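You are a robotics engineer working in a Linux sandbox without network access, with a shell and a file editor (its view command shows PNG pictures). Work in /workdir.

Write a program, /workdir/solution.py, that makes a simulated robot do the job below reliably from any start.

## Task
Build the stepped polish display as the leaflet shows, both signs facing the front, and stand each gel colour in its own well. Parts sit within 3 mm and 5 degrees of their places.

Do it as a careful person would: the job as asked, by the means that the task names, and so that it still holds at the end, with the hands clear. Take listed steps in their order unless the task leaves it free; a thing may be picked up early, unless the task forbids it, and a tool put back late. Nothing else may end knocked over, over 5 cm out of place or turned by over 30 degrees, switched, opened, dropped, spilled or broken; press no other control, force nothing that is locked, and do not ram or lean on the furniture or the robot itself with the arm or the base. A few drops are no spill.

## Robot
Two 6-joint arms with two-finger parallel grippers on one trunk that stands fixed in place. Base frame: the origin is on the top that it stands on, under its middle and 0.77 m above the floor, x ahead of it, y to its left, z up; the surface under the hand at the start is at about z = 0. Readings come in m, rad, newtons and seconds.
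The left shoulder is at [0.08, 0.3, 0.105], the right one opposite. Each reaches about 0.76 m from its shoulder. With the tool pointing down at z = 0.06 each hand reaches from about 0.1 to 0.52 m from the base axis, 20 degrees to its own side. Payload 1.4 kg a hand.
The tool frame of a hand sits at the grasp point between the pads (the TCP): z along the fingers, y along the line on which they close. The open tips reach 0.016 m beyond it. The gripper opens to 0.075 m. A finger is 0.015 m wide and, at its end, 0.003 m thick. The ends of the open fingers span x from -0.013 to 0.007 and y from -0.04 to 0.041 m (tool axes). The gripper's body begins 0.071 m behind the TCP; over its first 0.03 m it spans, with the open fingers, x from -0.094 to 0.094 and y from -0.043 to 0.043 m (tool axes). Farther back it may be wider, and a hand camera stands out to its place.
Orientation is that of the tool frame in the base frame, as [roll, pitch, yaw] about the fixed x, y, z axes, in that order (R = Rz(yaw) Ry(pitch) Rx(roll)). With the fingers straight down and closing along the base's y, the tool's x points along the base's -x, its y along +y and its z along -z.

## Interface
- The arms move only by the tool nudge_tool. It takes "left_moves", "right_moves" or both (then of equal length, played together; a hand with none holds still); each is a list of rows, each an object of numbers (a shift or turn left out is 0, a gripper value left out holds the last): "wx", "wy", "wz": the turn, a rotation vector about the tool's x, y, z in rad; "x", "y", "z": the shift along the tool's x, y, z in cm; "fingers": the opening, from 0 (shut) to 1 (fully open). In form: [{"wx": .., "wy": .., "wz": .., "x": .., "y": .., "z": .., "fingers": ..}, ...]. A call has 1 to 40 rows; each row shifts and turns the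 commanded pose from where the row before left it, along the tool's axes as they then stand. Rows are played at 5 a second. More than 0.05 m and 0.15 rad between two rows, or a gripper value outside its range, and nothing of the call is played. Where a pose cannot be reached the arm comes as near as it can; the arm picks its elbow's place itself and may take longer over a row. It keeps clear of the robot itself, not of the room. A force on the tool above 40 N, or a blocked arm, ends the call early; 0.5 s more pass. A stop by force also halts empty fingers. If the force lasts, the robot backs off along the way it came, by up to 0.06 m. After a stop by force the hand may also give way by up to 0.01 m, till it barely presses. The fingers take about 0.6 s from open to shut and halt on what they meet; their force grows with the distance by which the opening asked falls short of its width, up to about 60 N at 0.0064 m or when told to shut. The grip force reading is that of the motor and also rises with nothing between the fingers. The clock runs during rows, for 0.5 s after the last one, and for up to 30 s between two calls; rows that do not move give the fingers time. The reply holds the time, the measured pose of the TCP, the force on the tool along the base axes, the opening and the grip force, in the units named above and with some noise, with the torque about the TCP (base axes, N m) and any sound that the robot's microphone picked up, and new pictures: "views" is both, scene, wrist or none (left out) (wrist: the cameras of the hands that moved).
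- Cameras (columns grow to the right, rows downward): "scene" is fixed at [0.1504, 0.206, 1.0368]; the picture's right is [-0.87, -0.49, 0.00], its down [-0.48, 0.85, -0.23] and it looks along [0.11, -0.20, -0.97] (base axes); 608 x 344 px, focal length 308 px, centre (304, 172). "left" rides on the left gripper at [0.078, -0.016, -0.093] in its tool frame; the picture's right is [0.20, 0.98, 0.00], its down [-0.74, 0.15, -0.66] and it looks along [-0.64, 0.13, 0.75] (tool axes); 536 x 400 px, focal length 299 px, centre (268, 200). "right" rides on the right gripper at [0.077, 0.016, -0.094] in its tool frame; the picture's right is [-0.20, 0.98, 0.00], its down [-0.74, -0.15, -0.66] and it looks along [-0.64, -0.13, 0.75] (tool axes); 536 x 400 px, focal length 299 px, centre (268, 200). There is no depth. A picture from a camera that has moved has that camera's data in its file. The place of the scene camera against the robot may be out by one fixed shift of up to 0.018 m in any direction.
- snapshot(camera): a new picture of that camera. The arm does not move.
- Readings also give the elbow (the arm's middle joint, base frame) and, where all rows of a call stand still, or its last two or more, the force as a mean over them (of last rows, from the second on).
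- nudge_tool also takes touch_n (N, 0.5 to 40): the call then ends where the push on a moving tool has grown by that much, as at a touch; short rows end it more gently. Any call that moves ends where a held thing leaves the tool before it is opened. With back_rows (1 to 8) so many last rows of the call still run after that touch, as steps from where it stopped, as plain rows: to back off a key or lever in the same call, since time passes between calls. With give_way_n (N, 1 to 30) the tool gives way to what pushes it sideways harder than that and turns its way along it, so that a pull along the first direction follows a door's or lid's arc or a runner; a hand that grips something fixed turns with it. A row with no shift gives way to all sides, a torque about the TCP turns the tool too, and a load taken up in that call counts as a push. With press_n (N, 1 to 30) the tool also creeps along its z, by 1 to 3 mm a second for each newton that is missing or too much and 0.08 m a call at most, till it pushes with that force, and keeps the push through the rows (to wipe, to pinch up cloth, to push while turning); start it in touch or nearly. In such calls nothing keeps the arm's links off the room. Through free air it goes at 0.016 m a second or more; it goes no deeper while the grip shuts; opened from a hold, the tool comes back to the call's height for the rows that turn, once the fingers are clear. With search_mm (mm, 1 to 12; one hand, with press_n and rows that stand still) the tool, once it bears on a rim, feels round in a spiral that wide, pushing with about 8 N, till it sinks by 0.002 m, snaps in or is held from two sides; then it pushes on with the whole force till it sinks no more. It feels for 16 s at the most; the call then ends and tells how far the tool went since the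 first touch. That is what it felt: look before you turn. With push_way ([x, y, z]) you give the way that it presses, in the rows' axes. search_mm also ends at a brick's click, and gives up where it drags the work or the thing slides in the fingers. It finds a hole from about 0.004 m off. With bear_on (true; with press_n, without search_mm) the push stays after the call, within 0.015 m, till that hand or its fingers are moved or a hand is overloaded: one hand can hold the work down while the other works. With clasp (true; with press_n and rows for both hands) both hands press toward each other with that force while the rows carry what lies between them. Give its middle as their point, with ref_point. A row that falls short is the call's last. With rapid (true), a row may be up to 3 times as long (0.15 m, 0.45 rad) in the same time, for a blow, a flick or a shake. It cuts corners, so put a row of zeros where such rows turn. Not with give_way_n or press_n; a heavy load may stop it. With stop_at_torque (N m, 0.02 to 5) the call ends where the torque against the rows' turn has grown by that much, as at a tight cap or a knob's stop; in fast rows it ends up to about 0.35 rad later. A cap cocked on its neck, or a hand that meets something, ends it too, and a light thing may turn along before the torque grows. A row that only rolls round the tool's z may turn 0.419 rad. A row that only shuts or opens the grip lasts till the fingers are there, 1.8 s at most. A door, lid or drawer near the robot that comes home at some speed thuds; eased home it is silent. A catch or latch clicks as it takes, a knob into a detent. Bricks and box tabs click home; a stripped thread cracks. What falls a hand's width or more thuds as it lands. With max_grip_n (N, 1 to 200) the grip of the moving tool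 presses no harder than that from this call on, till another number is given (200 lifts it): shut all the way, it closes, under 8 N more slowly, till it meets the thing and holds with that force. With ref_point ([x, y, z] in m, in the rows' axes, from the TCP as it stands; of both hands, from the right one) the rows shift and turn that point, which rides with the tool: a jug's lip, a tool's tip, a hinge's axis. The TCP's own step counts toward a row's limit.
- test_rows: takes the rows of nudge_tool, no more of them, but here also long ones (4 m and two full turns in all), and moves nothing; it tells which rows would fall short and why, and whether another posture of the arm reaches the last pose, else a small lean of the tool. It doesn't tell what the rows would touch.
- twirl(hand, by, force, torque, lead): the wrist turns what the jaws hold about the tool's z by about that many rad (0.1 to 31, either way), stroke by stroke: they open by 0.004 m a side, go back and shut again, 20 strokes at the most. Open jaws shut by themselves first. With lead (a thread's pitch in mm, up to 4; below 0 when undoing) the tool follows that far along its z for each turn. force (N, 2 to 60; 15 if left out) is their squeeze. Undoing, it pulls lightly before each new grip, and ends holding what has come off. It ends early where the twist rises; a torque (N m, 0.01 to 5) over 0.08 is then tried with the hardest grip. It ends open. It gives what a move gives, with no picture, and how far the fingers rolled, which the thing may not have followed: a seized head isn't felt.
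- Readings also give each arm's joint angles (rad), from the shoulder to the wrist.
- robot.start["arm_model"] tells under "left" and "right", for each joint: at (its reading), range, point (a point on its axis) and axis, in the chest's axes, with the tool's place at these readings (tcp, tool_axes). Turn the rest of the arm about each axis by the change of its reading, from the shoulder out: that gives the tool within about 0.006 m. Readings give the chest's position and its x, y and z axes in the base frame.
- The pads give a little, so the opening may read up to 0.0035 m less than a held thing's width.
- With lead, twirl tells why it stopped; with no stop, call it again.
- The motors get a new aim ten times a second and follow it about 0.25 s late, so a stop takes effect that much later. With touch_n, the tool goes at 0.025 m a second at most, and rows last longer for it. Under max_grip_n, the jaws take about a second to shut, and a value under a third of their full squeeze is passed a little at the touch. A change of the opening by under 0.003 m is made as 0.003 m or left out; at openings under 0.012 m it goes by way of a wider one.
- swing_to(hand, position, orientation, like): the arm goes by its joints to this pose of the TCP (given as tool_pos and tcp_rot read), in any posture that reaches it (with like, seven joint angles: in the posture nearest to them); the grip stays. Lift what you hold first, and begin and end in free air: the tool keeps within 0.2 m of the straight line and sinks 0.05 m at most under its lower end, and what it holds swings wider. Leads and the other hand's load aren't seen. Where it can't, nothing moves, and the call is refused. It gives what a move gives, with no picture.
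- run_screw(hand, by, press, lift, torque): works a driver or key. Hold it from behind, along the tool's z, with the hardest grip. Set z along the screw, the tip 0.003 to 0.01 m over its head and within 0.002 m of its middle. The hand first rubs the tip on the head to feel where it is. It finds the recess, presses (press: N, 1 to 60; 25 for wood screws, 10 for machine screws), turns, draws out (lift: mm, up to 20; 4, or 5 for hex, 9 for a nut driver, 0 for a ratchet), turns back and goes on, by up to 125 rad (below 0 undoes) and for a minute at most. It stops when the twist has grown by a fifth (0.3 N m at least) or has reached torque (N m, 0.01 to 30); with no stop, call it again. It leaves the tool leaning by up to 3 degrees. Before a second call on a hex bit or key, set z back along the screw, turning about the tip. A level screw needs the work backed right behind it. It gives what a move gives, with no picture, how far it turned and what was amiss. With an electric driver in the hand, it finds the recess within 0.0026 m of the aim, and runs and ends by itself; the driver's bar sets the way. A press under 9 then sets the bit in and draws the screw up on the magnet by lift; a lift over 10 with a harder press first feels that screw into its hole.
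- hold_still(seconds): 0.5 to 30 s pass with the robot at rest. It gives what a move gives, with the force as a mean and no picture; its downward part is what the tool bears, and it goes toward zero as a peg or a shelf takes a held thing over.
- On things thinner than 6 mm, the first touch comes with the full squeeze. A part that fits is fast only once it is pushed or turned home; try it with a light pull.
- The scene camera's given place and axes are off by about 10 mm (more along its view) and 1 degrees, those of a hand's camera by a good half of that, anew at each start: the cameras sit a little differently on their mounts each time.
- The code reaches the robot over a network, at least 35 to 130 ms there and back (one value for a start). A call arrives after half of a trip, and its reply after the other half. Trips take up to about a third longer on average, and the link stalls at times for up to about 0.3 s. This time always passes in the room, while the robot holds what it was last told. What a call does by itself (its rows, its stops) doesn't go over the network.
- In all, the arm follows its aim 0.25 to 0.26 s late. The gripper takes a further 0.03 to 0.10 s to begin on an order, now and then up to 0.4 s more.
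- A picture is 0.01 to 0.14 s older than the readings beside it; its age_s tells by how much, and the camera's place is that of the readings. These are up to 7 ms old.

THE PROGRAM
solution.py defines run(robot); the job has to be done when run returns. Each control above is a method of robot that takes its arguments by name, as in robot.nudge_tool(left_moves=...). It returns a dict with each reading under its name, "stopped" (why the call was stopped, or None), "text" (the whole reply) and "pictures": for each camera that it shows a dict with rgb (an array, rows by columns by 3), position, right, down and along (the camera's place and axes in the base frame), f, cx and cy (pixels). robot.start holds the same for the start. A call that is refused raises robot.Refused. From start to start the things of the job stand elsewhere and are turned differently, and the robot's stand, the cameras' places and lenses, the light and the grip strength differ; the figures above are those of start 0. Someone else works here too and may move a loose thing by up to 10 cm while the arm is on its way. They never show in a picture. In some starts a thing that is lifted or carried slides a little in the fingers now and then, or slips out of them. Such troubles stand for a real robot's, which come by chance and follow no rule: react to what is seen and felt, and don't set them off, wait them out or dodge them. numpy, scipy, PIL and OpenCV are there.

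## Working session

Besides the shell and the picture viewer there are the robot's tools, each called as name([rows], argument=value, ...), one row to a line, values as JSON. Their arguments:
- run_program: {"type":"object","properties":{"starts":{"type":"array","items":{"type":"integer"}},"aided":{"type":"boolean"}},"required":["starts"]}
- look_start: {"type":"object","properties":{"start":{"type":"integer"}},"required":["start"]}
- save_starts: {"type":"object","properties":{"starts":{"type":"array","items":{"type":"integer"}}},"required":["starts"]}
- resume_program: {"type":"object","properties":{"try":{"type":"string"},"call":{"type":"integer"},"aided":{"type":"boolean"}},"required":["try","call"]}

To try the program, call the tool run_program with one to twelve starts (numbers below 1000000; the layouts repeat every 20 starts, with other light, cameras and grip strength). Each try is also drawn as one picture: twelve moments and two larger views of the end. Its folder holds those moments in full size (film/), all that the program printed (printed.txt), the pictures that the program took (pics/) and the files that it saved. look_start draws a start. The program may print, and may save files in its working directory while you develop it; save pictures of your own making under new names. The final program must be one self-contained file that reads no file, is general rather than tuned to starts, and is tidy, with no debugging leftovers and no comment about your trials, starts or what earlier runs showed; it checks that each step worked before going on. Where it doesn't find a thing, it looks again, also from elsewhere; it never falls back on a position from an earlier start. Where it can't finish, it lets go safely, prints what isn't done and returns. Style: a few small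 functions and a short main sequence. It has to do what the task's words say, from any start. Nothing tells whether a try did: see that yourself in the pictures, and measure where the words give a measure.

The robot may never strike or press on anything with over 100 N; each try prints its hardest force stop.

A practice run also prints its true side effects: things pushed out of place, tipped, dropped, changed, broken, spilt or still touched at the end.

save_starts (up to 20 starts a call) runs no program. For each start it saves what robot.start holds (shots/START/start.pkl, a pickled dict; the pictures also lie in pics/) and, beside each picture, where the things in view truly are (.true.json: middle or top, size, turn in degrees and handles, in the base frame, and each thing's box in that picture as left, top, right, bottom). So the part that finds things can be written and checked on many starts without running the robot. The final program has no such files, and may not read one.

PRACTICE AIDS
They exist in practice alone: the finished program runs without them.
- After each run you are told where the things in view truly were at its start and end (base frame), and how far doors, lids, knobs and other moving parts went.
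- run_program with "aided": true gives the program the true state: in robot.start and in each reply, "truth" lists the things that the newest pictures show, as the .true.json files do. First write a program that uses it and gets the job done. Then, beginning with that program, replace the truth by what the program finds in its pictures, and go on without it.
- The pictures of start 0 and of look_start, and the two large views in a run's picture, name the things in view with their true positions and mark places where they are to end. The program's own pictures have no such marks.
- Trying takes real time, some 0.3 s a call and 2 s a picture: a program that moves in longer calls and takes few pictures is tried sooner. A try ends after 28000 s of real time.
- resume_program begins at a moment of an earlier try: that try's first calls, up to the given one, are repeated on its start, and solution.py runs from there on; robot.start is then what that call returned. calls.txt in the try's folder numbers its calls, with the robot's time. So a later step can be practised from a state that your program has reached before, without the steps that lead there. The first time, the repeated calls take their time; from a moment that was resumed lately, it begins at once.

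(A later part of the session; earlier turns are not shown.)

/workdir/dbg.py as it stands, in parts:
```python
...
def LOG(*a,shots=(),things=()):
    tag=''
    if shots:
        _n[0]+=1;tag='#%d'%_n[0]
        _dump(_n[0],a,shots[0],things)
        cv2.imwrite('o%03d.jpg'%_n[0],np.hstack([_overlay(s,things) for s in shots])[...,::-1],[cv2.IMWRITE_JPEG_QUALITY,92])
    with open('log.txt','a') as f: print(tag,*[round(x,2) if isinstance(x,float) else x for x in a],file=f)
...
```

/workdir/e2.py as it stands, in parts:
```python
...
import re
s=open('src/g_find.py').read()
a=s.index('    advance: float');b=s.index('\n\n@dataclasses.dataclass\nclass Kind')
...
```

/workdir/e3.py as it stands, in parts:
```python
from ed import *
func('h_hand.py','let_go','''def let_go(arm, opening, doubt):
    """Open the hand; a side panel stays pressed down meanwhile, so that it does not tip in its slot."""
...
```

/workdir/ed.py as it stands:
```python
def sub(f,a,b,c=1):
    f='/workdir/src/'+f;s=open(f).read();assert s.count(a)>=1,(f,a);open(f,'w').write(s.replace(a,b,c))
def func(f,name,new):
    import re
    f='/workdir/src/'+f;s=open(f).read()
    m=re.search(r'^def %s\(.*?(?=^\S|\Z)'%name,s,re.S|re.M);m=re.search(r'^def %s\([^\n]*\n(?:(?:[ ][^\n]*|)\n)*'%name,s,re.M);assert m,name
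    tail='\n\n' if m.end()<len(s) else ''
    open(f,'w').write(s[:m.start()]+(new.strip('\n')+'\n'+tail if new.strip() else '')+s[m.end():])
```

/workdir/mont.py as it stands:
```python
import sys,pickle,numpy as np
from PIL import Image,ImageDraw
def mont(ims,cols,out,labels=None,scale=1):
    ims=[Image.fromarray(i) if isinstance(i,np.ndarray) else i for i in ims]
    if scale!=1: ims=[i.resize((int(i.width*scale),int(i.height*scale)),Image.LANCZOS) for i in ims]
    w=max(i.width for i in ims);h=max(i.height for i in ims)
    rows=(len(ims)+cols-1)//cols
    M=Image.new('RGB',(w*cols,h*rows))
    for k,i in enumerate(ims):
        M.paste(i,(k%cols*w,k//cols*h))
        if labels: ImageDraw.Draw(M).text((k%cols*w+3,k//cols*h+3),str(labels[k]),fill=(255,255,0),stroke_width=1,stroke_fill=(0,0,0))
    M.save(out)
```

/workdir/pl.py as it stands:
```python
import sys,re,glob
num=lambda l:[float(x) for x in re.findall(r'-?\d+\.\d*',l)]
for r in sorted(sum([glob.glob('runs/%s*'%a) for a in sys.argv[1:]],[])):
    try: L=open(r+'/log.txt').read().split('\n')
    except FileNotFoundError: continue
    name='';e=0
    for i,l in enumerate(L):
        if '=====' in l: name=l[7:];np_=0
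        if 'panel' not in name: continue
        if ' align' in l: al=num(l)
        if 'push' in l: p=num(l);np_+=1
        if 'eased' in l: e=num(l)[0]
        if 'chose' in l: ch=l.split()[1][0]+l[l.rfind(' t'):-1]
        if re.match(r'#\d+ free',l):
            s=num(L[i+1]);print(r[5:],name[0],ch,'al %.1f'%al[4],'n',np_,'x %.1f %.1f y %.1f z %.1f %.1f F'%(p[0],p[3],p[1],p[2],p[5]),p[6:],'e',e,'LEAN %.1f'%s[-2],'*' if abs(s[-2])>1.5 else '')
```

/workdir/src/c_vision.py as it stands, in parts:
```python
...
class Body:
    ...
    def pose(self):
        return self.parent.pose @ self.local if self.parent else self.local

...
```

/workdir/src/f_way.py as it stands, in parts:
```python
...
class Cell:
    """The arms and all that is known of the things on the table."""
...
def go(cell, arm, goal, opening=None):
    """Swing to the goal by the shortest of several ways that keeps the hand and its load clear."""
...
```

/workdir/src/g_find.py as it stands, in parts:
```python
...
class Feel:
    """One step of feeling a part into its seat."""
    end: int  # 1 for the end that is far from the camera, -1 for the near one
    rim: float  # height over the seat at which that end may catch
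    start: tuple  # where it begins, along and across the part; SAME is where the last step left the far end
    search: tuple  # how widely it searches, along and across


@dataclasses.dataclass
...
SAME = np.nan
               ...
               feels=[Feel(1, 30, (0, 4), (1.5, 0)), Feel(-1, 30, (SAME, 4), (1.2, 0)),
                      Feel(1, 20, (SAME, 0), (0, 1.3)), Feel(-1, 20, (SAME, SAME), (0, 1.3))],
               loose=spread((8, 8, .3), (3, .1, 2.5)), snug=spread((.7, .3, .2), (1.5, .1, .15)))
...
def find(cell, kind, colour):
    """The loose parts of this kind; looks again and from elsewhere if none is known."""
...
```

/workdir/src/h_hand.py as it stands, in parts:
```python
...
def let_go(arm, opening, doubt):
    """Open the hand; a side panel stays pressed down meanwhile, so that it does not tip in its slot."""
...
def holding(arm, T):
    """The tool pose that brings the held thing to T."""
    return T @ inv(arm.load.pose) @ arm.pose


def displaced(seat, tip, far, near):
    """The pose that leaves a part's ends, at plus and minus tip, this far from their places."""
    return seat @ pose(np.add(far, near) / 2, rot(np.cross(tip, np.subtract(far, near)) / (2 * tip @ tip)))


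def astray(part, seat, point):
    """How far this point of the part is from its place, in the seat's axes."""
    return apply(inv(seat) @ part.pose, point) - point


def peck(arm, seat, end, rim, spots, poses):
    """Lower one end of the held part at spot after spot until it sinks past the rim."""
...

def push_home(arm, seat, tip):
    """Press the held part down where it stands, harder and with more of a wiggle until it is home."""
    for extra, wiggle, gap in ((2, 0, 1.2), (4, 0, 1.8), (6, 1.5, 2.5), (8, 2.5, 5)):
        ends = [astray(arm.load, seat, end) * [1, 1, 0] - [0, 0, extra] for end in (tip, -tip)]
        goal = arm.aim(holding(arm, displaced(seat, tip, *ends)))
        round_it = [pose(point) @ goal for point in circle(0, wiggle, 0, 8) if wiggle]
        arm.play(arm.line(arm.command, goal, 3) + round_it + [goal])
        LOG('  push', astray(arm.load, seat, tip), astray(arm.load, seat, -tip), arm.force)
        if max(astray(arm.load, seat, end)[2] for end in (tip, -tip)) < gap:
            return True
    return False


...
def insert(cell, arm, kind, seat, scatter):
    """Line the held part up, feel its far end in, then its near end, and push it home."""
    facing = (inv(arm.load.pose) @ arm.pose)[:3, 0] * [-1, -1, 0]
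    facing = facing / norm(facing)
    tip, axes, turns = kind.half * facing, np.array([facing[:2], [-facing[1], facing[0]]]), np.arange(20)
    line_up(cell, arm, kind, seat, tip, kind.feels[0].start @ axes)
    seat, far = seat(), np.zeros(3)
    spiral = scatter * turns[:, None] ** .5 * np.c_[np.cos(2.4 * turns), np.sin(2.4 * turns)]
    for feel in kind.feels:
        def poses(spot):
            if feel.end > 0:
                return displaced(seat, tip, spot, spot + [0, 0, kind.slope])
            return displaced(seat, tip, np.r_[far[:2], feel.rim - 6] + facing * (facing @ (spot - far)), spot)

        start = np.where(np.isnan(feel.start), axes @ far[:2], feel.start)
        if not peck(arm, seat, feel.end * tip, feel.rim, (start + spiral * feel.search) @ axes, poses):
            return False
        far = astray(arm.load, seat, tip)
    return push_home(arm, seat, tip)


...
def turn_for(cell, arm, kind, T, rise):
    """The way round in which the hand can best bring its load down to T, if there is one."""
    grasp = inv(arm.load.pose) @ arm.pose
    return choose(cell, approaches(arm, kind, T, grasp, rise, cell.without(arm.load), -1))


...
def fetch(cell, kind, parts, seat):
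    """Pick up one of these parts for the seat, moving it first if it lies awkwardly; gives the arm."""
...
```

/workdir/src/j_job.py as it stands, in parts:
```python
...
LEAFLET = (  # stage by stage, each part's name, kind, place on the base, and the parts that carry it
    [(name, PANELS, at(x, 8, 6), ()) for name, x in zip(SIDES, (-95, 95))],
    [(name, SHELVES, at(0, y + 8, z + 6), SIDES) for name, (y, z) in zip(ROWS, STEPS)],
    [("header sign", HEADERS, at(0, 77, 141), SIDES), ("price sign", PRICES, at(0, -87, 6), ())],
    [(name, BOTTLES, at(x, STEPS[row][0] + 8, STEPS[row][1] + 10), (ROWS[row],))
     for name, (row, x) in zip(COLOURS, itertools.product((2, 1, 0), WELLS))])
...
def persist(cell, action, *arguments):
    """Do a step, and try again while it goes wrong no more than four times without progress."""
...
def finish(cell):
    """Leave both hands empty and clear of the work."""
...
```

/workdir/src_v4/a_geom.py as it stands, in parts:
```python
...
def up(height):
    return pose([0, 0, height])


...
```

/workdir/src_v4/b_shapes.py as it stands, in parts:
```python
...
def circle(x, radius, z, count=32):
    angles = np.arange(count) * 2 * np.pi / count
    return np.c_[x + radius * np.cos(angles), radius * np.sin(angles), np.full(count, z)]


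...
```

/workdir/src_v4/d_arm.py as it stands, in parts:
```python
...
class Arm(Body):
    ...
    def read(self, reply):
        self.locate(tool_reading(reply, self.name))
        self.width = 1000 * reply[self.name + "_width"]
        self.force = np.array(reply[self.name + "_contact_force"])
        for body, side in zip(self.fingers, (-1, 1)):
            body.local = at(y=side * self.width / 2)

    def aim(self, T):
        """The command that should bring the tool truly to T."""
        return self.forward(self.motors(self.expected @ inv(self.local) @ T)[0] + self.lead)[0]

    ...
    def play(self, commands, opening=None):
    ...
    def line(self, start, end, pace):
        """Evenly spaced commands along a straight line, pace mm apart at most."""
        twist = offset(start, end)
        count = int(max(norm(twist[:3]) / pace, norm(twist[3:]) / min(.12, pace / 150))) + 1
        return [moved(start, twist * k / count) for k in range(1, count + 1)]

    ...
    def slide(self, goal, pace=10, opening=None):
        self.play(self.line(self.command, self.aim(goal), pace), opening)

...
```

```bash
cd /workdir; cat mo.py; python3 mo.py 040_start2 56 57 62 63; cat dev.py | head -60
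```

```text
import sys,cv2,numpy as np
run=sys.argv[1];ims=[cv2.imread(f'runs/{run}/o{int(k):03d}.jpg') for k in sys.argv[2:]]
ims=[cv2.putText(im,k,(8,28),0,1,(0,255,255),2) for im,k in zip(ims,sys.argv[2:])]
cols=2 if len(ims)<=4 else 3
if len(ims)>4: ims=[cv2.resize(i,None,fx=.667,fy=.667,interpolation=cv2.INTER_AREA) for i in ims]
while len(ims)%cols: ims.append(0*ims[0])
cv2.imwrite('v/m.png',np.vstack([np.hstack(ims[i:i+cols]) for i in range(0,len(ims),cols)]))
import glob,pickle,time,json,sys
for f in sorted(glob.glob('/workdir/src/*.py')): exec(compile(open(f).read(),f,'exec'))
from mont import mont
np.set_printoptions(precision=2,suppress=True,linewidth=200)
def overlay(shot,things,s=1.5,gamma=1):
    im=cv2.resize((255*(shot.rgb/255)**gamma).astype(np.uint8),None,fx=s,fy=s,interpolation=cv2.INTER_CUBIC).copy()
    for t in things:
        r=shot.edges(t)
        if not len(r):continue
        px,n=shot.trace(t.pose,r);m=shot.match(t.pose,r,2);ok=(m[2]>.1)&(abs(((m[0]-px)*n).sum(1))<.9)
        for u,o in zip(px,ok): cv2.circle(im,tuple(np.round(((u+.5)*s-.5)*16).astype(int)),10,(0,255,0) if o else (255,0,0),-1,cv2.LINE_AA,4)
    return im

class R: pass
def truth(st):
    d={'things':list({(t['name'],tuple(t['centre'])):t for f in glob.glob(f'/workdir/shots/{st%20}/pics/*.true.json') for t in json.load(open(f))['things']}.values())}
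    return [(t['name'],at(1000*t['centre'][0],1000*t['centre'][1],1000*t['foot_top_z'][0],t['yaw'])) for t in d['things']]
def P(T): return '(%.1f %.1f %.1f y%.1f t%.1f)'%(*T[:3,3],heading(T),tilt(T))
def load_cal(run,st,sel=None):
    import os
    start,log=pickle.load(open(f'/workdir/runs/{run:03d}_start{st}/log.pkl','rb'))
    r=R();r.start=start;arms=[Arm(r,n) for n in ('left','right')];f=f'/workdir/runs/{run:03d}_start{st}/cal.pkl'
    if not os.path.exists(f):
        sel=sel or [0,1,3,8,12,14]
        for a in arms: calibrate_camera(a,[log[a.name][k] for k in sel])
        base,who=calibrate([(a,log[a.name][k]) for a in arms for k in sel])
        pickle.dump((base,[(a.errors,a.camera.local) for a in arms]),open(f,'wb'))
    base,c=pickle.load(open(f,'rb'))
    for a,(e,cam) in zip(arms,c): a.adopt(e);a.camera.local=cam
    return arms,log,base
def LOG(*a,**k): pass
def NAME(t): return t.colour or [n for n in ('PANEL','SHELF','HEADER','PRICE','BOTTLE','BASE') if globals()[n] is t.shape][0]
def pics_of(run):
    out=[]
    for f in sorted(glob.glob(f'/workdir/runs/{run}/pics/*.png'),key=lambda f:int(f.split('/')[-1].split('_')[0])):
        d=json.load(open(f[:-4]+'.json'));d['rgb']=cv2.imread(f)[...,::-1].copy();d['file']=f;out.append(d)
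    return out
def pic_for(run,pics,k):
    o=cv2.resize(cv2.imread(f'/workdir/runs/{run}/o{k:03d}.jpg')[...,::-1],(67,50),interpolation=cv2.INTER_AREA).astype(float)
    for p in pics:
        if 'small' not in p: p['small']=cv2.resize(p['rgb'],(67,50),interpolation=cv2.INTER_AREA).astype(float)
    return min(pics,key=lambda p:abs(p['small']-o).mean())

def scenes(run):
    import os
    out={};f=open(f'/workdir/runs/{run}/scenes.pkl','rb');ixf=f'/workdir/runs/{run}/sums.pkl'
    if not os.path.exists(ixf): pickle.dump({int(cv2.imread(p).sum()):p for p in glob.glob(f'/workdir/runs/{run}/pics/*.png')},open(ixf,'wb'))
    sums=pickle.load(open(ixf,'rb'))
    while True:
        try: d=pickle.load(f)
        except EOFError: return out
        d['file']=sums.get(d['sum']);out[d['k']]=d
def scene(d):
    sh=lambda n:None if n is None else FINGERS[int(n[1])] if n[0]=='F' else globals()[n]
    bs=[Body(l,db,sh(n)) for l,db,n,*_ in d['bodies']]
    for b,(_,_,_,p,h,c,su,se) in zip(bs,d['bodies']): b.parent=None if p is None else bs[p];b.home,b.colour,b.support,b.seen=h,c,su,se
    return Shot(dict(rgb=cv2.imread(d['file'])[...,::-1].copy(),f=d['f'],cx=d['c'][0],cy=d['c'][1]),bs[d['cam']],[bs[i] for i in d['blockers']]),[bs[i] for i in d['things']]
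def sheet(ims,cols=2,f='v/m.png'):
    while len(ims)%cols: ims.append(0*ims[0])
    cv2.imwrite(f,np.vstack([np.hstack(ims[i:i+cols]) for i in range(0,len(ims),cols)])[...,::-1])
```

View /workdir/v/m.png

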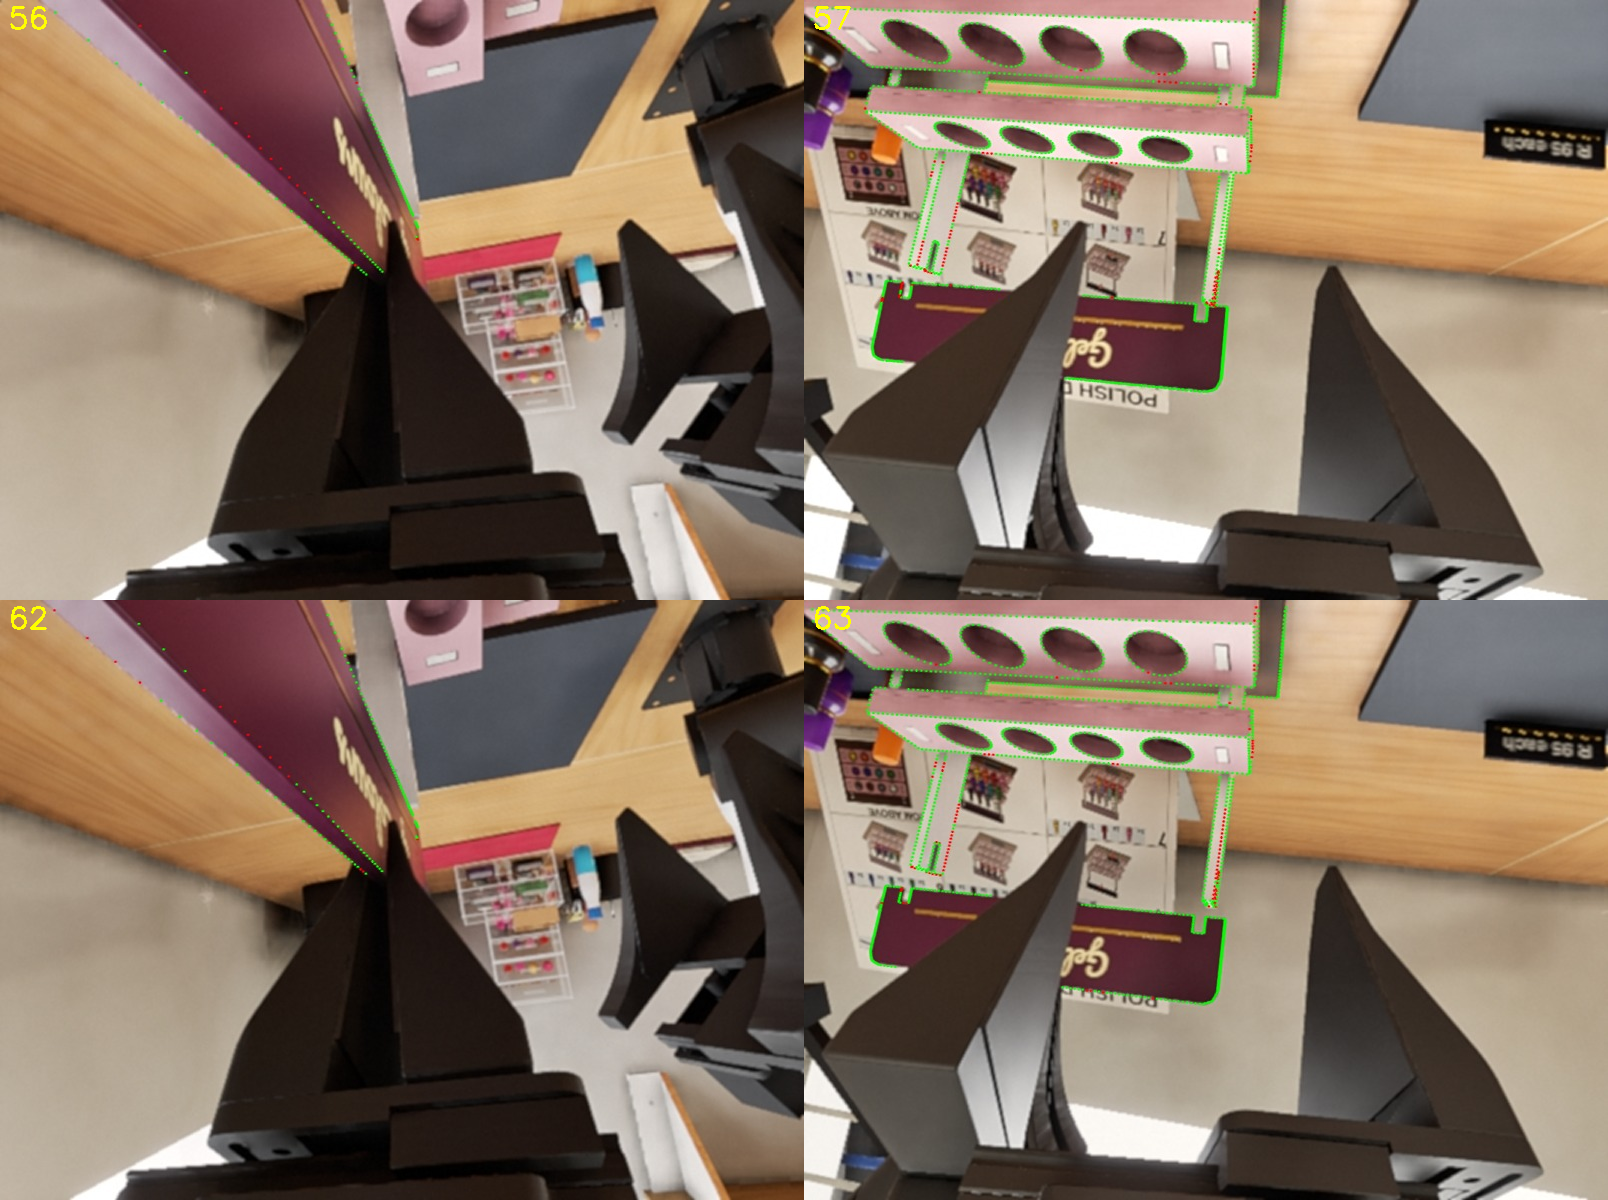

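```bash
cd /workdir; cp -r src src_v5; cat > e4.py <<'E'
from ed import *
sub('g_find.py','''    search: tuple  # how widely it searches, along and across
''','''    search: tuple  # how widely it searches, along and across
    slide: bool = False  # whether it slides to and fro on the rim, or is lifted from spot to spot
''')
sub('g_find.py','''                      Feel(1, 20, (SAME, 0), (0, 1.3)), Feel(-1, 20, (SAME, SAME), (0, 1.3))],''',
'''                      Feel(1, 20, (0, 2), (0, -1.2), True), Feel(-1, 20, (0, SAME), (0, -1), True),
                      Feel(1, 10, (0, SAME), (1, 0), True), Feel(-1, 10, (SAME, SAME), (1, 0), True)],''')
func('h_hand.py','peck','''def feel_in(arm, seat, end, feel, spots, poses):
    """Press one end of the held part on the rim at spot after spot, until it sinks."""
    bias = np.zeros(2)
    for spot in spots:
        lifted, pressed = (arm.aim(holding(arm, poses(np.r_[spot + bias, feel.rim + z]))) for z in (2.5, -4))
        if feel.slide:
            arm.play(arm.line(arm.command, pressed, 1) + [pressed])
        else:
            arm.play(arm.line(arm.command, lifted, 4) + [lifted] + arm.line(lifted, pressed, 2.3))
        miss = astray(arm.load, seat, end)
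        LOG('    peck', feel.end, feel.rim, miss - [0, 0, feel.rim], spot, arm.force)
        if not -1.3 < miss[2] - feel.rim < 3:
            return miss[2] < feel.rim
        bias = np.clip(bias + .5 * (spot - miss[:2]), -2, 2)
    return False
''')
func('h_hand.py','push_home','''def push_home(arm, seat, tip):
    """Press the held part down where it stands, harder and with more of a wiggle until it is home."""
    ends = np.array([astray(arm.load, seat, end) for end in (tip, -tip)]) * [1, 1, 0]
    for extra, wiggle, gap in ((2, 0, 1.2), (4, 0, 1.8), (6, 1.5, 2.5), (8, 2.5, 5)):
        goal = arm.aim(holding(arm, displaced(seat, tip, *ends - [0, 0, extra])))
        round_it = [pose(point) @ goal for point in circle(0, wiggle, 0, 8) if wiggle]
        arm.play(arm.line(arm.command, goal, 3) + round_it + [goal])
        LOG('  push', astray(arm.load, seat, tip), astray(arm.load, seat, -tip), arm.force)
        if max(astray(arm.load, seat, end)[2] for end in (tip, -tip)) < gap:
            return True
    return False
''')
sub('h_hand.py','''        if not peck(arm, seat, feel.end * tip, feel.rim, (start + spiral * feel.search) @ axes, poses):''',
'''        spots = start + (zigzag if feel.slide else spiral) * feel.search
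        if not feel_in(arm, seat, feel.end * tip, feel, spots @ axes, poses):''')
sub('h_hand.py','''    for feel in kind.feels:
''','''    zigzag = np.r_[0:7:1.4, 7:-7:-1.4, -7:1:1.4][:, None]
    for feel in kind.feels:
''')
E
python3 e4.py; cat ex15.py; cat > ex17.py <<'E'

def run(robot):
    cell = Cell(robot)
    persist(cell, survey)
    for arm in cell.arms[::-1]:
        persist(cell, take_stock, arm)
    persist(cell, turn_base)
    for stage in LEAFLET[:2]:
        for step in stage: persist(cell, build, *step)
    name,kind,home,carriers=LEAFLET[2][0]
    LOG('=====',name)
    seat=functools.partial(seat_of,cell,kind,home,carriers)
    arm=fetch(cell,kind,find(cell,kind,None),seat());part=arm.load
    turn=turn_for(cell,arm,kind,seat(),50)
    for k in range(8):
        go(cell,arm,holding(arm,up(50)@seat()@turn))
        LOG('TRY',k)
        ok=insert(cell,arm,kind,lambda:seat()@turn,.42)
        LOG('RES',ok)
        if k==7 and ok:
            let_go(arm,kind.opening,kind.loose);arm.slide(up(50)@arm.pose,8);break
        arm.slide(up(kind.depth + 10 - astray(part, seat(), np.zeros(3))[2]) @ arm.pose, 4)
        arm.slide(holding(arm,up(60)@seat()@turn),4)
        go(cell,arm,pose([-40*(k%2),-50*(k%3),0])@holding(arm,up(70)@seat()@turn))
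    finish(cell)
E
./build.sh ex17.py; cat > hs.py <<'E'
import sys,glob,re
for f in sorted(glob.glob(f'runs/{sys.argv[1]}_start*/log.txt')):
    t=open(f).read();print(f, re.findall(r'FAILED.*|CRASH',t))
    for tr in t.split('TRY')[1:]:
        st={}
        for e,r,m in re.findall(r'peck (-?1) (\d+) \[([^\]]*)\]',tr): st.setdefault((e,r),[]).append([float(x) for x in m.split()])
        print('  ',re.findall(r'RES (\w+)',tr),' | '.join('%2d (%4.1f %4.1f %4.1f)'%(len(v),*v[-1]) for v in st.values()),'push',len(re.findall('push',tr)))
E
```

```text
CELL=[]
def SEE(arm,seat,tag):
    cell=CELL[0];other=cell.other(arm);shot=cell.shot(other)
    shot.blockers=[b for b in shot.blockers if b is not arm.load]
    h=Body(arm.load.pose,spread((3,.2,3),(.3,2,.1)),HEADER);shot.blockers.append(h)
    saved={b:b.local for b in unsure([shot],cell.display)}
    rel=inv(cell.base.pose)@seat
    fit([shot],cell.display);best_fit([shot],[h]+cell.display,h,[np.zeros(3)],grid(span(9,1),[0],span(9,1)))
    s2=cell.base.pose@rel;tip=np.array([-95.,0,0])
    pan=[apply(cell.built[n].local,[0,69,155])[0] for n in SIDES]
    a=[astray(h,s2,tip),astray(h,s2,-tip)]
    restore(saved)
    LOG('      SEE',tag,'bel',astray(arm.load,seat,tip),astray(arm.load,seat,-tip)[2:],'seen',a[0][[0,2]],a[1][2:],'pan',np.array(pan)-[-95,95],h.support)
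def peck(arm, seat, end, rim, spots, poses):
    bias = np.zeros(2)
    for k,spot in enumerate(spots):
        lifted, pressed = (arm.aim(holding(arm, poses(np.r_[spot + bias, rim + z]))) for z in (2.5, -4))
        arm.play(arm.line(arm.command, lifted, 4) + [lifted] + arm.line(lifted, pressed, 2.3))
        miss = astray(arm.load, seat, end)
        LOG('    peck', miss - [0, 0, rim], spot, arm.force)
        if arm.load.shape is HEADER and k<3: SEE(arm,seat,'')
        if not -1.3 < miss[2] - rim < 3:
            return miss[2] < rim
        bias = np.clip(bias + .5 * (spot - miss[:2]), -2, 2)
    return False
def run(robot):
    cell = Cell(robot);CELL.append(cell)
    persist(cell, survey)
    for arm in cell.arms[::-1]:
        persist(cell, take_stock, arm)
    persist(cell, turn_base)
    for stage in LEAFLET[:2]: persist(cell, complete, stage)
    name,kind,home,carriers=LEAFLET[2][0]
    LOG('=====',name)
    seat=functools.partial(seat_of,cell,kind,home,carriers)
    arm=fetch(cell,kind,find(cell,kind,None),seat());part=arm.load
    above = pose(cell.base.pose[:3, :3] @ [0, -kind.shy, kind.depth + 20])
    go(cell, arm, holding(arm, above @ seat()))
    _settle=arm.settle
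    def settle(*a):
        _settle(*a);LOG('  settled',offset(seat(),part.pose)/spread(1,1))
    arm.settle=settle
    for k in range(3):
        LOG('--- try',k)
        ok=insert(cell,arm,kind,seat,.42);SEE(arm,seat(),'end %s'%ok)
        arm.slide(up(kind.depth + 10 - astray(part, seat(), np.zeros(3))[2]) @ arm.pose, 4)
        arm.slide(holding(arm, above @ seat()), 4)
```

run_program(starts=[2,4,0,12])

```text
start 2: the program ran to its end; ended at 864 s after 649 calls; force stops 0; side effects: none; picture: runs/041_start2/film.png
truly, at the start (base frame, m): display base middle [0.289, 0.034, 0.008], turned -88.0 degrees; header sign middle [0.237, -0.473, 0.029], turned 179.0 degrees; price sign middle [0.379, 0.34, 0.022], turned -94.0 degrees; bottle shelf middle [0.175, 0.358, 0.02], turned -93.0 degrees; bottle shelf middle [0.248, 0.35, 0.02], turned -95.0 degrees; bottle shelf middle [0.32, 0.341, 0.02], turned -94.0 degrees; side panel middle [0.245, -0.423, 0.087], turned -91.0 degrees; side panel middle [0.246, -0.373, 0.087], turned -91.0 degrees; pink gel polish middle [0.304, -0.214, 0.04], turned -90.0 degrees; red gel polish middle [0.188, -0.272, 0.04], turned -90.0 degrees; orange gel polish middle [0.377, -0.16, 0.04], turned 147.0 degrees; yellow gel polish middle [0.246, -0.214, 0.04], turned -90.0 degrees; green gel polish middle [0.362, -0.272, 0.04], turned -90.0 degrees; teal gel polish middle [0.188, -0.156, 0.04], turned -90.0 degrees; blue gel polish middle [0.246, -0.272, 0.04], turned -90.0 degrees; purple gel polish middle [0.362, -0.214, 0.04], turned -90.0 degrees
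truly, at the end (base frame, m): display base middle [0.256, 0.034, 0.008], turned -91.0 degrees; header sign middle [0.333, 0.034, 0.166], turned -91.0 degrees; price sign middle [0.379, 0.34, 0.022], turned -94.0 degrees; bottle shelf middle [0.207, 0.035, 0.034], turned 89.0 degrees; bottle shelf middle [0.253, 0.034, 0.059], turned 89.0 degrees; bottle shelf middle [0.299, 0.034, 0.084], turned 89.0 degrees; side panel middle [0.265, 0.129, 0.089], turned -91.0 degrees; side panel middle [0.263, -0.061, 0.089], turned -91.0 degrees; pink gel polish middle [0.304, -0.214, 0.04], turned -90.0 degrees; red gel polish middle [0.188, -0.272, 0.04], turned -90.0 degrees; orange gel polish middle [0.377, -0.16, 0.04], turned 147.0 degrees; yellow gel polish middle [0.246, -0.214, 0.04], turned -90.0 degrees; green gel polish middle [0.362, -0.272, 0.04], turned -90.0 degrees; teal gel polish middle [0.188, -0.156, 0.04], turned -90.0 degrees; blue gel polish middle [0.246, -0.272, 0.04], turned -90.0 degrees; purple gel polish middle [0.362, -0.214, 0.04], turned -90.0 degrees

start 4: the program ran to its end; ended at 839 s after 621 calls; force stops 0; side effects: wj header is still touched; picture: runs/041_start4/film.png
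truly, at the start (base frame, m): display base middle [0.252, -0.009, 0.008], turned -162.0 degrees; header sign middle [0.335, -0.5, 0.029], turned 179.0 degrees; price sign middle [0.43, 0.291, 0.022], turned -88.0 degrees; bottle shelf middle [0.225, 0.287, 0.02], turned -87.0 degrees; bottle shelf middle [0.298, 0.286, 0.02], turned -89.0 degrees; bottle shelf middle [0.365, 0.349, 0.02], turned -89.0 degrees; side panel middle [0.344, -0.45, 0.087], turned -91.0 degrees; side panel middle [0.345, -0.4, 0.087], turned -91.0 degrees; pink gel polish middle [0.354, -0.264, 0.04], turned -90.0 degrees; red gel polish middle [0.238, -0.322, 0.04], turned -90.0 degrees; orange gel polish middle [0.412, -0.206, 0.04], turned -90.0 degrees; yellow gel polish middle [0.296, -0.264, 0.04], turned -90.0 degrees; green gel polish middle [0.412, -0.322, 0.04], turned -90.0 degrees; teal gel polish middle [0.25, -0.198, 0.04], turned 158.0 degrees; blue gel polish middle [0.296, -0.322, 0.04], turned -90.0 degrees; purple gel polish middle [0.412, -0.264, 0.04], turned -90.0 degrees
truly, at the end (base frame, m): display base middle [0.253, -0.001, 0.008], turned -91.0 degrees; header sign middle [0.329, -0.004, 0.225], turned -90.0 degrees; price sign middle [0.43, 0.291, 0.022], turned -88.0 degrees; bottle shelf middle [0.204, -0.001, 0.034], turned -91.0 degrees; bottle shelf middle [0.251, -0.001, 0.059], turned -91.0 degrees; bottle shelf middle [0.296, -0.002, 0.084], turned 89.0 degrees; side panel middle [0.26, -0.096, 0.089], turned -91.0 degrees; side panel middle [0.262, 0.094, 0.089], turned -91.0 degrees; pink gel polish middle [0.354, -0.264, 0.04], turned -90.0 degrees; red gel polish middle [0.238, -0.322, 0.04], turned -90.0 degrees; orange gel polish middle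 [0.412, -0.206, 0.04], turned -90.0 degrees; yellow gel polish middle [0.296, -0.264, 0.04], turned -90.0 degrees; green gel polish middle [0.412, -0.322, 0.04], turned -90.0 degrees; teal gel polish middle [0.25, -0.198, 0.04], turned 158.0 degrees; blue gel polish middle [0.296, -0.322, 0.04], turned -90.0 degrees; purple gel polish middle [0.412, -0.264, 0.04], turned -90.0 degrees
CRASH no free way for the right hand

start 0: the program ran to its end; ended at 1105 s after 813 calls; force stops 0; side effects: none; picture: runs/041_start0/film.png
truly, at the start (base frame, m): display base middle [0.286, 0.003, 0.008], turned 167.0 degrees; header sign middle [0.321, -0.511, 0.029], turned 179.0 degrees; price sign middle [0.436, 0.292, 0.022], turned -86.0 degrees; bottle shelf middle [0.231, 0.281, 0.02], turned -85.0 degrees; bottle shelf middle [0.304, 0.283, 0.02], turned -87.0 degrees; bottle shelf middle [0.378, 0.285, 0.02], turned -85.0 degrees; side panel middle [0.33, -0.461, 0.087], turned -91.0 degrees; side panel middle [0.33, -0.411, 0.087], turned -91.0 degrees; pink gel polish middle [0.354, -0.264, 0.04], turned -90.0 degrees; red gel polish middle [0.238, -0.322, 0.04], turned -90.0 degrees; orange gel polish middle [0.412, -0.206, 0.04], turned -90.0 degrees; yellow gel polish middle [0.296, -0.264, 0.04], turned -90.0 degrees; green gel polish middle [0.412, -0.322, 0.04], turned -90.0 degrees; teal gel polish middle [0.238, -0.206, 0.04], turned -90.0 degrees; blue gel polish middle [0.296, -0.322, 0.04], turned -90.0 degrees; purple gel polish middle [0.396, -0.252, 0.04], turned 88.0 degrees
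truly, at the end (base frame, m): display base middle [0.251, -0.002, 0.008], turned -90.0 degrees; header sign middle [0.324, -0.514, 0.039], turned 179.0 degrees; price sign middle [0.436, 0.292, 0.022], turned -86.0 degrees; bottle shelf middle [0.203, -0.002, 0.034], turned -90.0 degrees; bottle shelf middle [0.249, -0.002, 0.059], turned -90.0 degrees; bottle shelf middle [0.295, -0.002, 0.084], turned -90.0 degrees; side panel middle [0.259, -0.097, 0.089], turned -90.0 degrees; side panel middle [0.26, 0.093, 0.089], turned -90.0 degrees; pink gel polish middle [0.354, -0.264, 0.04], turned -90.0 degrees; red gel polish middle [0.238, -0.322, 0.04], turned -90.0 degrees; orange gel polish middle [0.412, -0.206, 0.04], turned -90.0 degrees; yellow gel polish middle [0.296, -0.264, 0.04], turned -90.0 degrees; green gel polish middle [0.412, -0.322, 0.04], turned -90.0 degrees; teal gel polish middle [0.238, -0.206, 0.04], turned -90.0 degrees; blue gel polish middle [0.296, -0.322, 0.04], turned -90.0 degrees; purple gel polish middle [0.396, -0.252, 0.04], turned 88.0 degrees

start 12: the program ran to its end; ended at 586 s after 399 calls; force stops 0; side effects: wj header is still touched; picture: runs/041_start12/film.png
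truly, at the start (base frame, m): display base middle [0.248, 0.031, 0.008], turned 91.0 degrees; header sign middle [0.3, -0.479, 0.029], turned -177.0 degrees; price sign middle [0.439, 0.315, 0.022], turned -87.0 degrees; bottle shelf middle [0.234, 0.307, 0.02], turned -86.0 degrees; bottle shelf middle [0.307, 0.308, 0.02], turned -88.0 degrees; bottle shelf middle [0.38, 0.309, 0.02], turned -87.0 degrees; side panel middle [0.306, -0.429, 0.087], turned -87.0 degrees; side panel middle [0.303, -0.379, 0.087], turned -87.0 degrees; pink gel polish middle [0.354, -0.214, 0.04], turned -90.0 degrees; red gel polish middle [0.238, -0.272, 0.04], turned -90.0 degrees; orange gel polish middle [0.423, -0.149, 0.04], turned -61.0 degrees; yellow gel polish middle [0.296, -0.214, 0.04], turned -90.0 degrees; green gel polish middle [0.412, -0.272, 0.04], turned -90.0 degrees; teal gel polish middle [0.238, -0.156, 0.04], turned -90.0 degrees; blue gel polish middle [0.296, -0.272, 0.04], turned -90.0 degrees; purple gel polish middle [0.412, -0.214, 0.04], turned -90.0 degrees
truly, at the end (base frame, m): display base middle [0.251, 0.032, 0.008], turned -90.0 degrees; header sign middle [0.326, 0.032, 0.227], turned -90.0 degrees; price sign middle [0.439, 0.315, 0.022], turned -87.0 degrees; bottle shelf middle [0.202, 0.032, 0.034], turned -90.0 degrees; bottle shelf middle [0.249, 0.032, 0.059], turned 90.0 degrees; bottle shelf middle [0.295, 0.032, 0.084], turned -90.0 degrees; side panel middle [0.259, -0.063, 0.089], turned -90.0 degrees; side panel middle [0.259, 0.127, 0.089], turned -90.0 degrees; pink gel polish middle [0.354, -0.214, 0.04], turned -90.0 degrees; yellow gel polish middle [0.296, -0.214, 0.04], turned -90.0 degrees; green gel polish middle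 [0.412, -0.272, 0.04], turned -90.0 degrees; teal gel polish middle [0.238, -0.156, 0.04], turned -90.0 degrees; purple gel polish middle [0.412, -0.214, 0.04], turned -90.0 degrees; white gel polish middle [0.296, -0.156, 0.04], turned -90.0 degrees; brown gel polish middle [0.238, -0.214, 0.04], turned -90.0 degrees; black gel polish middle [0.354, -0.156, 0.04], turned -90.0 degrees
CRASH no free way for the right hand
```

```bash
cd /workdir; python3 hs.py 041
```

```text
runs/041_start0/log.txt ['FAILED build the left side panel does not sit in its place', 'FAILED build the left side panel does not sit in its place', 'FAILED build the left arm did not get there: stopped in row 10 (left hand): the held thing left the tool; the commanded pose is now the measured one']
   ['False']  1 (-0.9 -4.5 -5.9) |  1 (-0.8 -3.9 -5.1) |  4 (-0.2  3.1 -2.4) |  1 (-0.2  2.4 -4.9) | 21 ( 0.6  2.6 -0.5) push 0
   ['False']  1 ( 0.0 -5.0 -4.5) |  1 (-0.5 -5.4 -4.5) | 21 ( 0.3 -1.8 -0.6) push 0
   ['True']  1 (-0.1 -4.0 -6.3) |  1 (-0.3 -3.9 -4.9) |  5 ( 0.7  3.2 -2.1) |  1 (-0.0  2.0 -4.8) |  1 ( 0.1  1.4 -2.7) |  1 ( 0.3  1.7 -4.9) push 1
   ['True']  1 ( 0.7 -4.2 -6.6) |  1 ( 1.2 -3.8 -5.3) |  6 ( 1.7  3.5 -3.9) |  1 ( 0.2  2.8 -5.0) |  1 ( 1.2  2.4 -3.6) |  1 ( 1.4  2.7 -5.0) push 1
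   ['True']  1 (-0.2 -3.5 -6.2) |  1 ( 0.2 -4.2 -3.9) |  4 ( 0.5  2.7 -2.0) |  1 (-0.2  2.0 -4.5) |  2 (-0.5  0.8 -2.2) |  1 (-0.4  1.4 -3.7) push 1
   ['True']  1 (-0.0 -3.8 -6.2) |  1 ( 0.2 -3.2 -4.5) |  4 ( 0.2  2.2 -2.4) |  1 (-0.2  2.2 -5.0) |  1 ( 0.6  1.6 -2.1) |  1 ( 0.4  2.1 -4.9) push 1
   ['True']  1 ( 0.6 -3.8 -7.2) |  1 ( 1.5 -4.0 -4.6) |  6 ( 1.5  2.9 -4.2) |  1 ( 1.0  2.6 -4.9) |  1 ( 1.1  1.6 -4.5) |  1 ( 1.5  2.4 -4.3) push 1
   ['False']  1 ( 0.2 -4.0 -6.9) |  1 ( 0.5 -3.2 -6.4) |  6 ( 1.2  2.4 -3.3) | 21 (-0.4  4.4 -0.8) push 0
runs/041_start12/log.txt ['CRASH']
   ['True']  1 (-0.5 -3.9 -4.4) |  1 (-0.8 -4.8 -4.8) |  4 ( 0.7  2.2 -1.5) |  1 (-0.2  0.7 -4.1) |  1 (-1.9 -0.5 -1.8) |  1 (-3.1  0.0 -4.5) push 4
runs/041_start2/log.txt ['FAILED build no free way for the right hand']
   ['True']  1 (-0.5 -3.5 -3.1) |  1 (-1.1 -5.7 -3.8) |  6 ( 0.5  4.4 -1.6) |  1 (-0.1  2.9 -3.5) |  6 (-5.6  1.7 -1.8) |  1 (-5.3  2.0 -3.9) push 1
   ['True']  1 (-0.5 -3.9 -2.9) |  1 (-1.1 -5.2 -3.5) |  9 (-0.2  2.6 -1.8) |  1 (-0.3  2.7 -2.7) |  9 (-3.4  3.5 -2.8) |  1 (-3.4  3.1 -2.6) push 1
   ['True']  1 (-0.4 -3.8 -5.1) |  1 (-0.6 -4.1 -4.6) |  6 ( 1.3  4.2 -2.9) |  1 ( 0.6  3.4 -4.2) |  6 (-5.8  2.0 -1.9) |  1 (-5.1  2.9 -4.5) push 1
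   ['False']  1 (-1.1 -4.4 -7.1) |  1 (-2.2 -3.4 -5.3) | 21 (-1.5  0.3  0.3) push 0
   ['False']  1 (-0.5 -3.5 -2.7) |  1 (-0.7 -4.3 -4.0) |  5 (-0.3  4.0 -1.9) | 18 (-0.5  1.1 -2.0) | 21 ( 0.5  3.1  0.8) push 0
   ['False']  1 (-1.1 -3.6 -3.1) |  1 (-1.4 -3.3 -4.3) |  9 ( 0.1  2.4 -3.0) | 21 ( 0.3  1.6  0.1) push 0
   ['True']  1 (-1.2 -4.4 -2.5) |  1 (-1.6 -4.1 -2.9) |  8 ( 0.2  3.3 -1.8) | 15 (-1.0 -0.1 -1.8) |  7 (-6.2  3.3 -2.2) |  1 (-7.2  2.6 -2.8) push 2
   ['True']  1 (-0.8 -3.8 -3.8) |  1 (-1.5 -4.4 -3.6) |  9 ( 0.1  2.5 -3.0) |  1 (-0.0  3.2 -1.4) |  8 (-5.5  2.2 -2.4) |  1 (-5.1  2.0 -3.2) push 1
runs/041_start4/log.txt ['FAILED build the left side panel does not sit in its place', 'FAILED build the right side panel does not sit in its place', 'CRASH']
   ['True']  1 ( 0.2 -2.6 -7.4) |  1 (-0.2 -3.3 -5.7) |  5 ( 0.3  3.1 -2.6) |  1 (-0.1  2.4 -5.2) |  3 (-2.4  1.6 -2.0) |  1 (-2.7  2.2 -4.8) push 1
   ['True']  1 (-0.5 -3.5 -7.2) |  1 (-1.0 -4.0 -5.5) |  6 ( 0.0  4.2 -3.5) | 15 (-0.6  0.2 -5.8) |  1 ( 0.1  2.9 -2.7) |  1 (-0.6  2.2 -4.8) push 2
   ['False']  1 (-0.6 -3.5 -6.1) |  1 (-1.5 -3.9 -4.6) |  5 (-0.0  4.0 -3.1) | 13 ( 1.0  1.0 -3.3) | 21 ( 1.4  2.5  0.8) push 0
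```

```bash
cd /workdir; awk '/TRY 0/{p=1} /TRY 2/{p=0} p' runs/041_start0/log.txt | cut -c1-120; python3 pl.py 041; grep -B8 -A3 'no free way' runs/041_start2/log.txt | cut -c1-160
```

```text
 TRY 0
#83 held 0.93 140 [ 0.    0.02 -5.05 -0.04  0.62  0.03]
#84 held 0.94 138 [ 0.    0.02 -0.03 -0.02  0.02  0.01]
#85 watch [-4.02  1.17  0.46 -0.   -0.34 -0.33] [0.98, 0.83, 0.87, 0.0, 0.99, 0.99, 0.99]
#86 align [-3.12 -0.38 40.91 -0.17 -0.21 -0.38] [0.98, 0.83, 0.87, 0.0, 0.99, 0.99, 0.93]
#87 held 0.96 137 [-0.    0.03 -0.02  0.    0.03 -0.  ]
#88 watch [-3.27  0.43  0.18 -0.    0.02 -0.1 ] [0.97, 0.84, 0.87, 0.0, 0.99, 0.99, 1.0]
#89 align [ 0.17 -6.24 41.25  0.33 -1.73  0.12] [0.97, 0.84, 0.87, 0.0, 0.99, 0.99, 0.96]
     peck 1 30 [-0.93 -4.47 -5.89] [-0.01 -4.  ] [1.4 0.3 1.3]
     peck -1 30 [-0.84 -3.88 -5.07] [-0.92 -4.  ] [0.7 0.8 0.2]
     peck 1 20 [-1.29 -1.55 -0.27] [-0.01 -2.  ] [ 0.5 -0.5 -1.2]
     peck 1 20 [-0.59 -0.84 -0.16] [-0.   -0.32] [-1.5 -0.7 -0.2]
     peck 1 20 [-1.33  0.4  -0.26] [0.   1.36] [-1.2 -0.5 -0.6]
     peck 1 20 [-0.2   3.11 -2.36] [0.01 3.04] [-0.9 -0.5 -0.8]
     peck -1 20 [-0.21  2.35 -4.94] [0.01 3.11] [ 0.8  0.4 -1. ]
     peck 1 10 [-0.68  2.57 -0.08] [0.01 3.35] [ 0.2 -0.6  0.9]
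     peck 1 10 [-1.08  2.26 -0.08] [-1.39  3.35] [-0.4 -0.5  0.3]
     peck 1 10 [-1.96  2.07 -0.2 ] [-2.79  3.36] [ 0.  -0.4  0.5]
     peck 1 10 [-3.55  2.14 -0.41] [-4.19  3.36] [-1.4 -0.8  0.9]
     peck 1 10 [-5.81  2.56 -0.34] [-5.59  3.36] [-1.3 -0.6 -0.5]
     peck 1 10 [-6.23  2.52 -0.23] [-6.99  3.37] [-1.6 -0.8  0.1]
     peck 1 10 [-6.23  2.52 -0.23] [-5.59  3.36] [-0.8 -1.1  0.2]
     peck 1 10 [-5.63  3.32 -0.33] [-4.19  3.36] [ 0.1 -0.1  0.5]
     peck 1 10 [-5.03  3.61 -0.11] [-2.79  3.36] [0.6 1.  1.8]
     peck 1 10 [-3.71  3.72 -0.27] [-1.39  3.35] [1.1 0.7 0.6]
     peck 1 10 [-1.26  3.57 -0.27] [0.01 3.35] [0.4 0.4 1.8]
     peck 1 10 [-0.14  3.78 -0.26] [1.41 3.35] [-0.3  0.3  0.8]
     peck 1 10 [ 0.97  3.7  -0.44] [2.81 3.34] [-0.7  1.7  1.9]
     peck 1 10 [ 1.27  3.71 -0.53] [4.21 3.34] [0.5 1.2 2. ]
     peck 1 10 [ 3.6   3.55 -0.41] [5.61 3.33] [0.1 0.8 0.3]
     peck 1 10 [ 4.63  3.56 -0.6 ] [7.01 3.33] [-0.6  0.4 -0.3]
     peck 1 10 [ 4.53  3.56 -0.61] [5.61 3.33] [-0.5  0.6 -0.4]
     peck 1 10 [ 4.14  3.07 -0.51] [4.21 3.34] [-0.6 -0.7  0. ]
     peck 1 10 [ 3.14  2.74 -0.53] [2.81 3.34] [-1.2 -0.1 -0.5]
     peck 1 10 [ 2.07  1.96 -0.45] [1.41 3.35] [1.1 0.3 0.6]
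     peck 1 10 [ 0.59  2.65 -0.48] [0.01 3.35] [-1.5  0.  -0.3]
 RES False
 TRY 1
#90 held 0.95 137 [-0.    0.01 -0.03 -0.02  0.04 -0.03]
#91 watch [-3.74  1.41  0.73 -0.   -0.45 -0.17] [0.97, 0.78, 0.9, 0.0, 0.98, 0.99, 0.99]
#92 align [-5.75 -0.76 45.21 -0.33 -0.94 -0.62] [0.97, 0.78, 0.9, 0.0, 0.98, 0.99, 0.96]
#93 held 0.93 137 [ 0.    0.03 -0.01  0.01  0.01 -0.01]
#94 watch [-3.38  0.53  0.36 -0.    0.02 -0.14] [0.98, 0.8, 0.92, 0.0, 0.98, 0.99, 0.98]
#95 align [ 1.15 -5.   40.38  0.25 -1.82 -0.13] [0.98, 0.8, 0.92, 0.0, 0.98, 0.99, 0.93]
     peck 1 30 [ 0.03 -4.96 -4.51] [-0.01 -4.  ] [1.5 0.5 1.3]
     peck -1 30 [-0.48 -5.38 -4.46] [ 0.04 -4.  ] [0.8 1.7 0.6]
     peck 1 20 [-1.18 -3.91 -0.44] [-0. -2.] [0.6 0.5 0.3]
     peck 1 20 [-1.27 -2.39 -0.62] [-0.   -0.32] [-0.1 -0.9  0.1]
     peck 1 20 [-0.33  0.61 -0.49] [0.   1.36] [-0.5 -1.  -0.8]
     peck 1 20 [-0.34  1.05 -0.4 ] [0.01 3.04] [-1.3 -0.1 -1. ]
     peck 1 20 [ 0.46  1.59 -0.63] [0.01 4.72] [-1.  -0.7  0.1]
     peck 1 20 [ 0.21  1.61 -0.56] [0.01 6.4 ] [-1.2 -1.  -1.7]
     peck 1 20 [ 0.01  1.3  -0.57] [0.01 4.72] [ 0.1  0.4 -0.8]
     peck 1 20 [-0.1   0.6  -0.47] [0.01 3.04] [-1.3 -0.2  0.2]
     peck 1 20 [-1.06 -0.36 -0.36] [0.   1.36] [1.1 1.8 1.7]
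     peck 1 20 [-0.88  0.02 -0.73] [-0.   -0.32] [0.3 0.6 1.9]
     peck 1 20 [-1.11 -0.3  -0.7 ] [-0. -2.] [ 0.7 -0.3 -0.1]
     peck 1 20 [-1.47 -0.98 -0.57] [-0.01 -3.68] [1.2 0.  0.8]
     peck 1 20 [-1.11 -1.33 -0.68] [-0.01 -5.36] [1.2 1.4 0.8]
     peck 1 20 [-1.21 -2.79 -0.52] [-0.02 -7.04] [ 2.7 -0.9 -0.3]
     peck 1 20 [-1.65 -3.02 -0.57] [-0.02 -8.72] [ 2.5 -0.7  1.1]
     peck 1 20 [-1.53 -3.26 -0.49] [ -0.02 -10.4 ] [ 1.3 -0.2 -0.4]
     peck 1 20 [-1.43 -3.15 -0.59] [-0.02 -8.72] [1.5 0.1 0.3]
     peck 1 20 [-1.21 -2.75 -0.4 ] [-0.02 -7.04] [ 0.5 -0.6 -1.2]
     peck 1 20 [-0.79 -2.29 -0.34] [-0.01 -5.36] [ 0.5  0.  -1.2]
     peck 1 20 [-0.4  -1.94 -0.38] [-0.01 -3.68] [-0.5 -0.5 -1.4]
     peck 1 20 [ 0.29 -1.81 -0.61] [-0. -2.] [-0.3 -1.4 -0.7]
 RES False
041_start0 l r t149.9 al -0.2 n 1 x 0.1 -0.1 y 1.9 z 0.6 0.2 F [0.4, 0.7, 1.1] e 0 LEAN -4.0 *
041_start0 l l t149.6 al -0.0 n 2 x 0.7 -0.3 y 0.9 z 0.7 1.5 F [-1.7, -0.1, 3.4] e 0 LEAN 3.0 *
041_start0 l l t150.4 al 0.2 n 2 x -0.1 -0.4 y 1.6 z 0.8 0.5 F [-1.6, 0.1, 4.2] e 0 LEAN -0.1 
041_start0 r r t150.0 al -0.1 n 1 x -0.5 -0.3 y 2.6 z -1.0 -0.6 F [-0.3, 0.2, 0.7] e 0 LEAN 0.1 
041_start12 l r t150.4 al -0.4 n 2 x -1.0 -0.4 y 1.6 z 1.4 0.1 F [-0.1, 1.2, 2.1] e 0 LEAN 0.0 
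041_start12 r r t150.0 al -0.2 n 1 x -0.4 0.5 y 3.0 z 0.6 0.2 F [-0.9, -0.5, 0.0] e 0 LEAN 0.0 
041_start2 l r t149.9 al -0.1 n 2 x -0.8 0.1 y 1.2 z 1.0 0.9 F [-1.5, -1.1, 1.3] e 0 LEAN -0.0 
041_start2 r r t135.1 al -0.1 n 2 x -0.8 0.5 y 0.7 z 1.4 0.6 F [-2.1, 0.3, 3.2] e 0 LEAN -0.1 
041_start4 l r t150.0 al -0.1 n 2 x -0.2 0.1 y 2.6 z 1.4 1.6 F [-1.1, 1.3, 3.3] e 0 LEAN -3.2 *
041_start4 l l t149.6 al 0.2 n 1 x 0.3 -0.1 y 0.5 z 0.5 0.5 F [-1.3, -0.2, 3.2] e 0 LEAN -0.2 
041_start4 r r t150.3 al -0.5 n 4 x 0.1 1.3 y 6.0 z 3.3 -1.1 F [-3.1, -1.5, 6.5] e 0 LEAN 4.5 *
041_start4 r r t149.4 al -0.1 n 2 x -1.1 0.6 y 4.3 z 0.3 1.1 F [-2.2, 0.0, 2.9] e 0 LEAN 0.1 
#5 reach (245.7 -424.3 3.9 y-90.8 t0.1) 0.89 160
#6 reach (246.2 -423.4 3.9 y-90.4 t0.1) 0.9 168
   over [ -7.91   0.02 -13.18  -0.01  -0.02   0.1 ]
   down [-0.37 -0.09 -0.31 -0.01 -0.02  0.1 ]
 take 5.4 [-0.26 -0.51 -0.28 -0.07 -0.11 -0.27]
#7 held 0.85 140 [ 0.08  0.05  0.71  0.07 -0.03  0.01]
 chose right -2.69 (252.8 128.7 53.7 y179.4 t149.9)
 go right (231.0 -420.8 84.3 y179.1 t151.5) (252.8 128.7 83.7 y179.4 t149.9) -7 [15. 10.]
 FAILED build no free way for the right hand
#8 locate (254.2 33.8 0.0 y-90.7 t0.0) 0.94 539 0.94
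#9 found 
   SHELF (319.1 340.2 12.0 y86.2 t0.0) 0.93 
```

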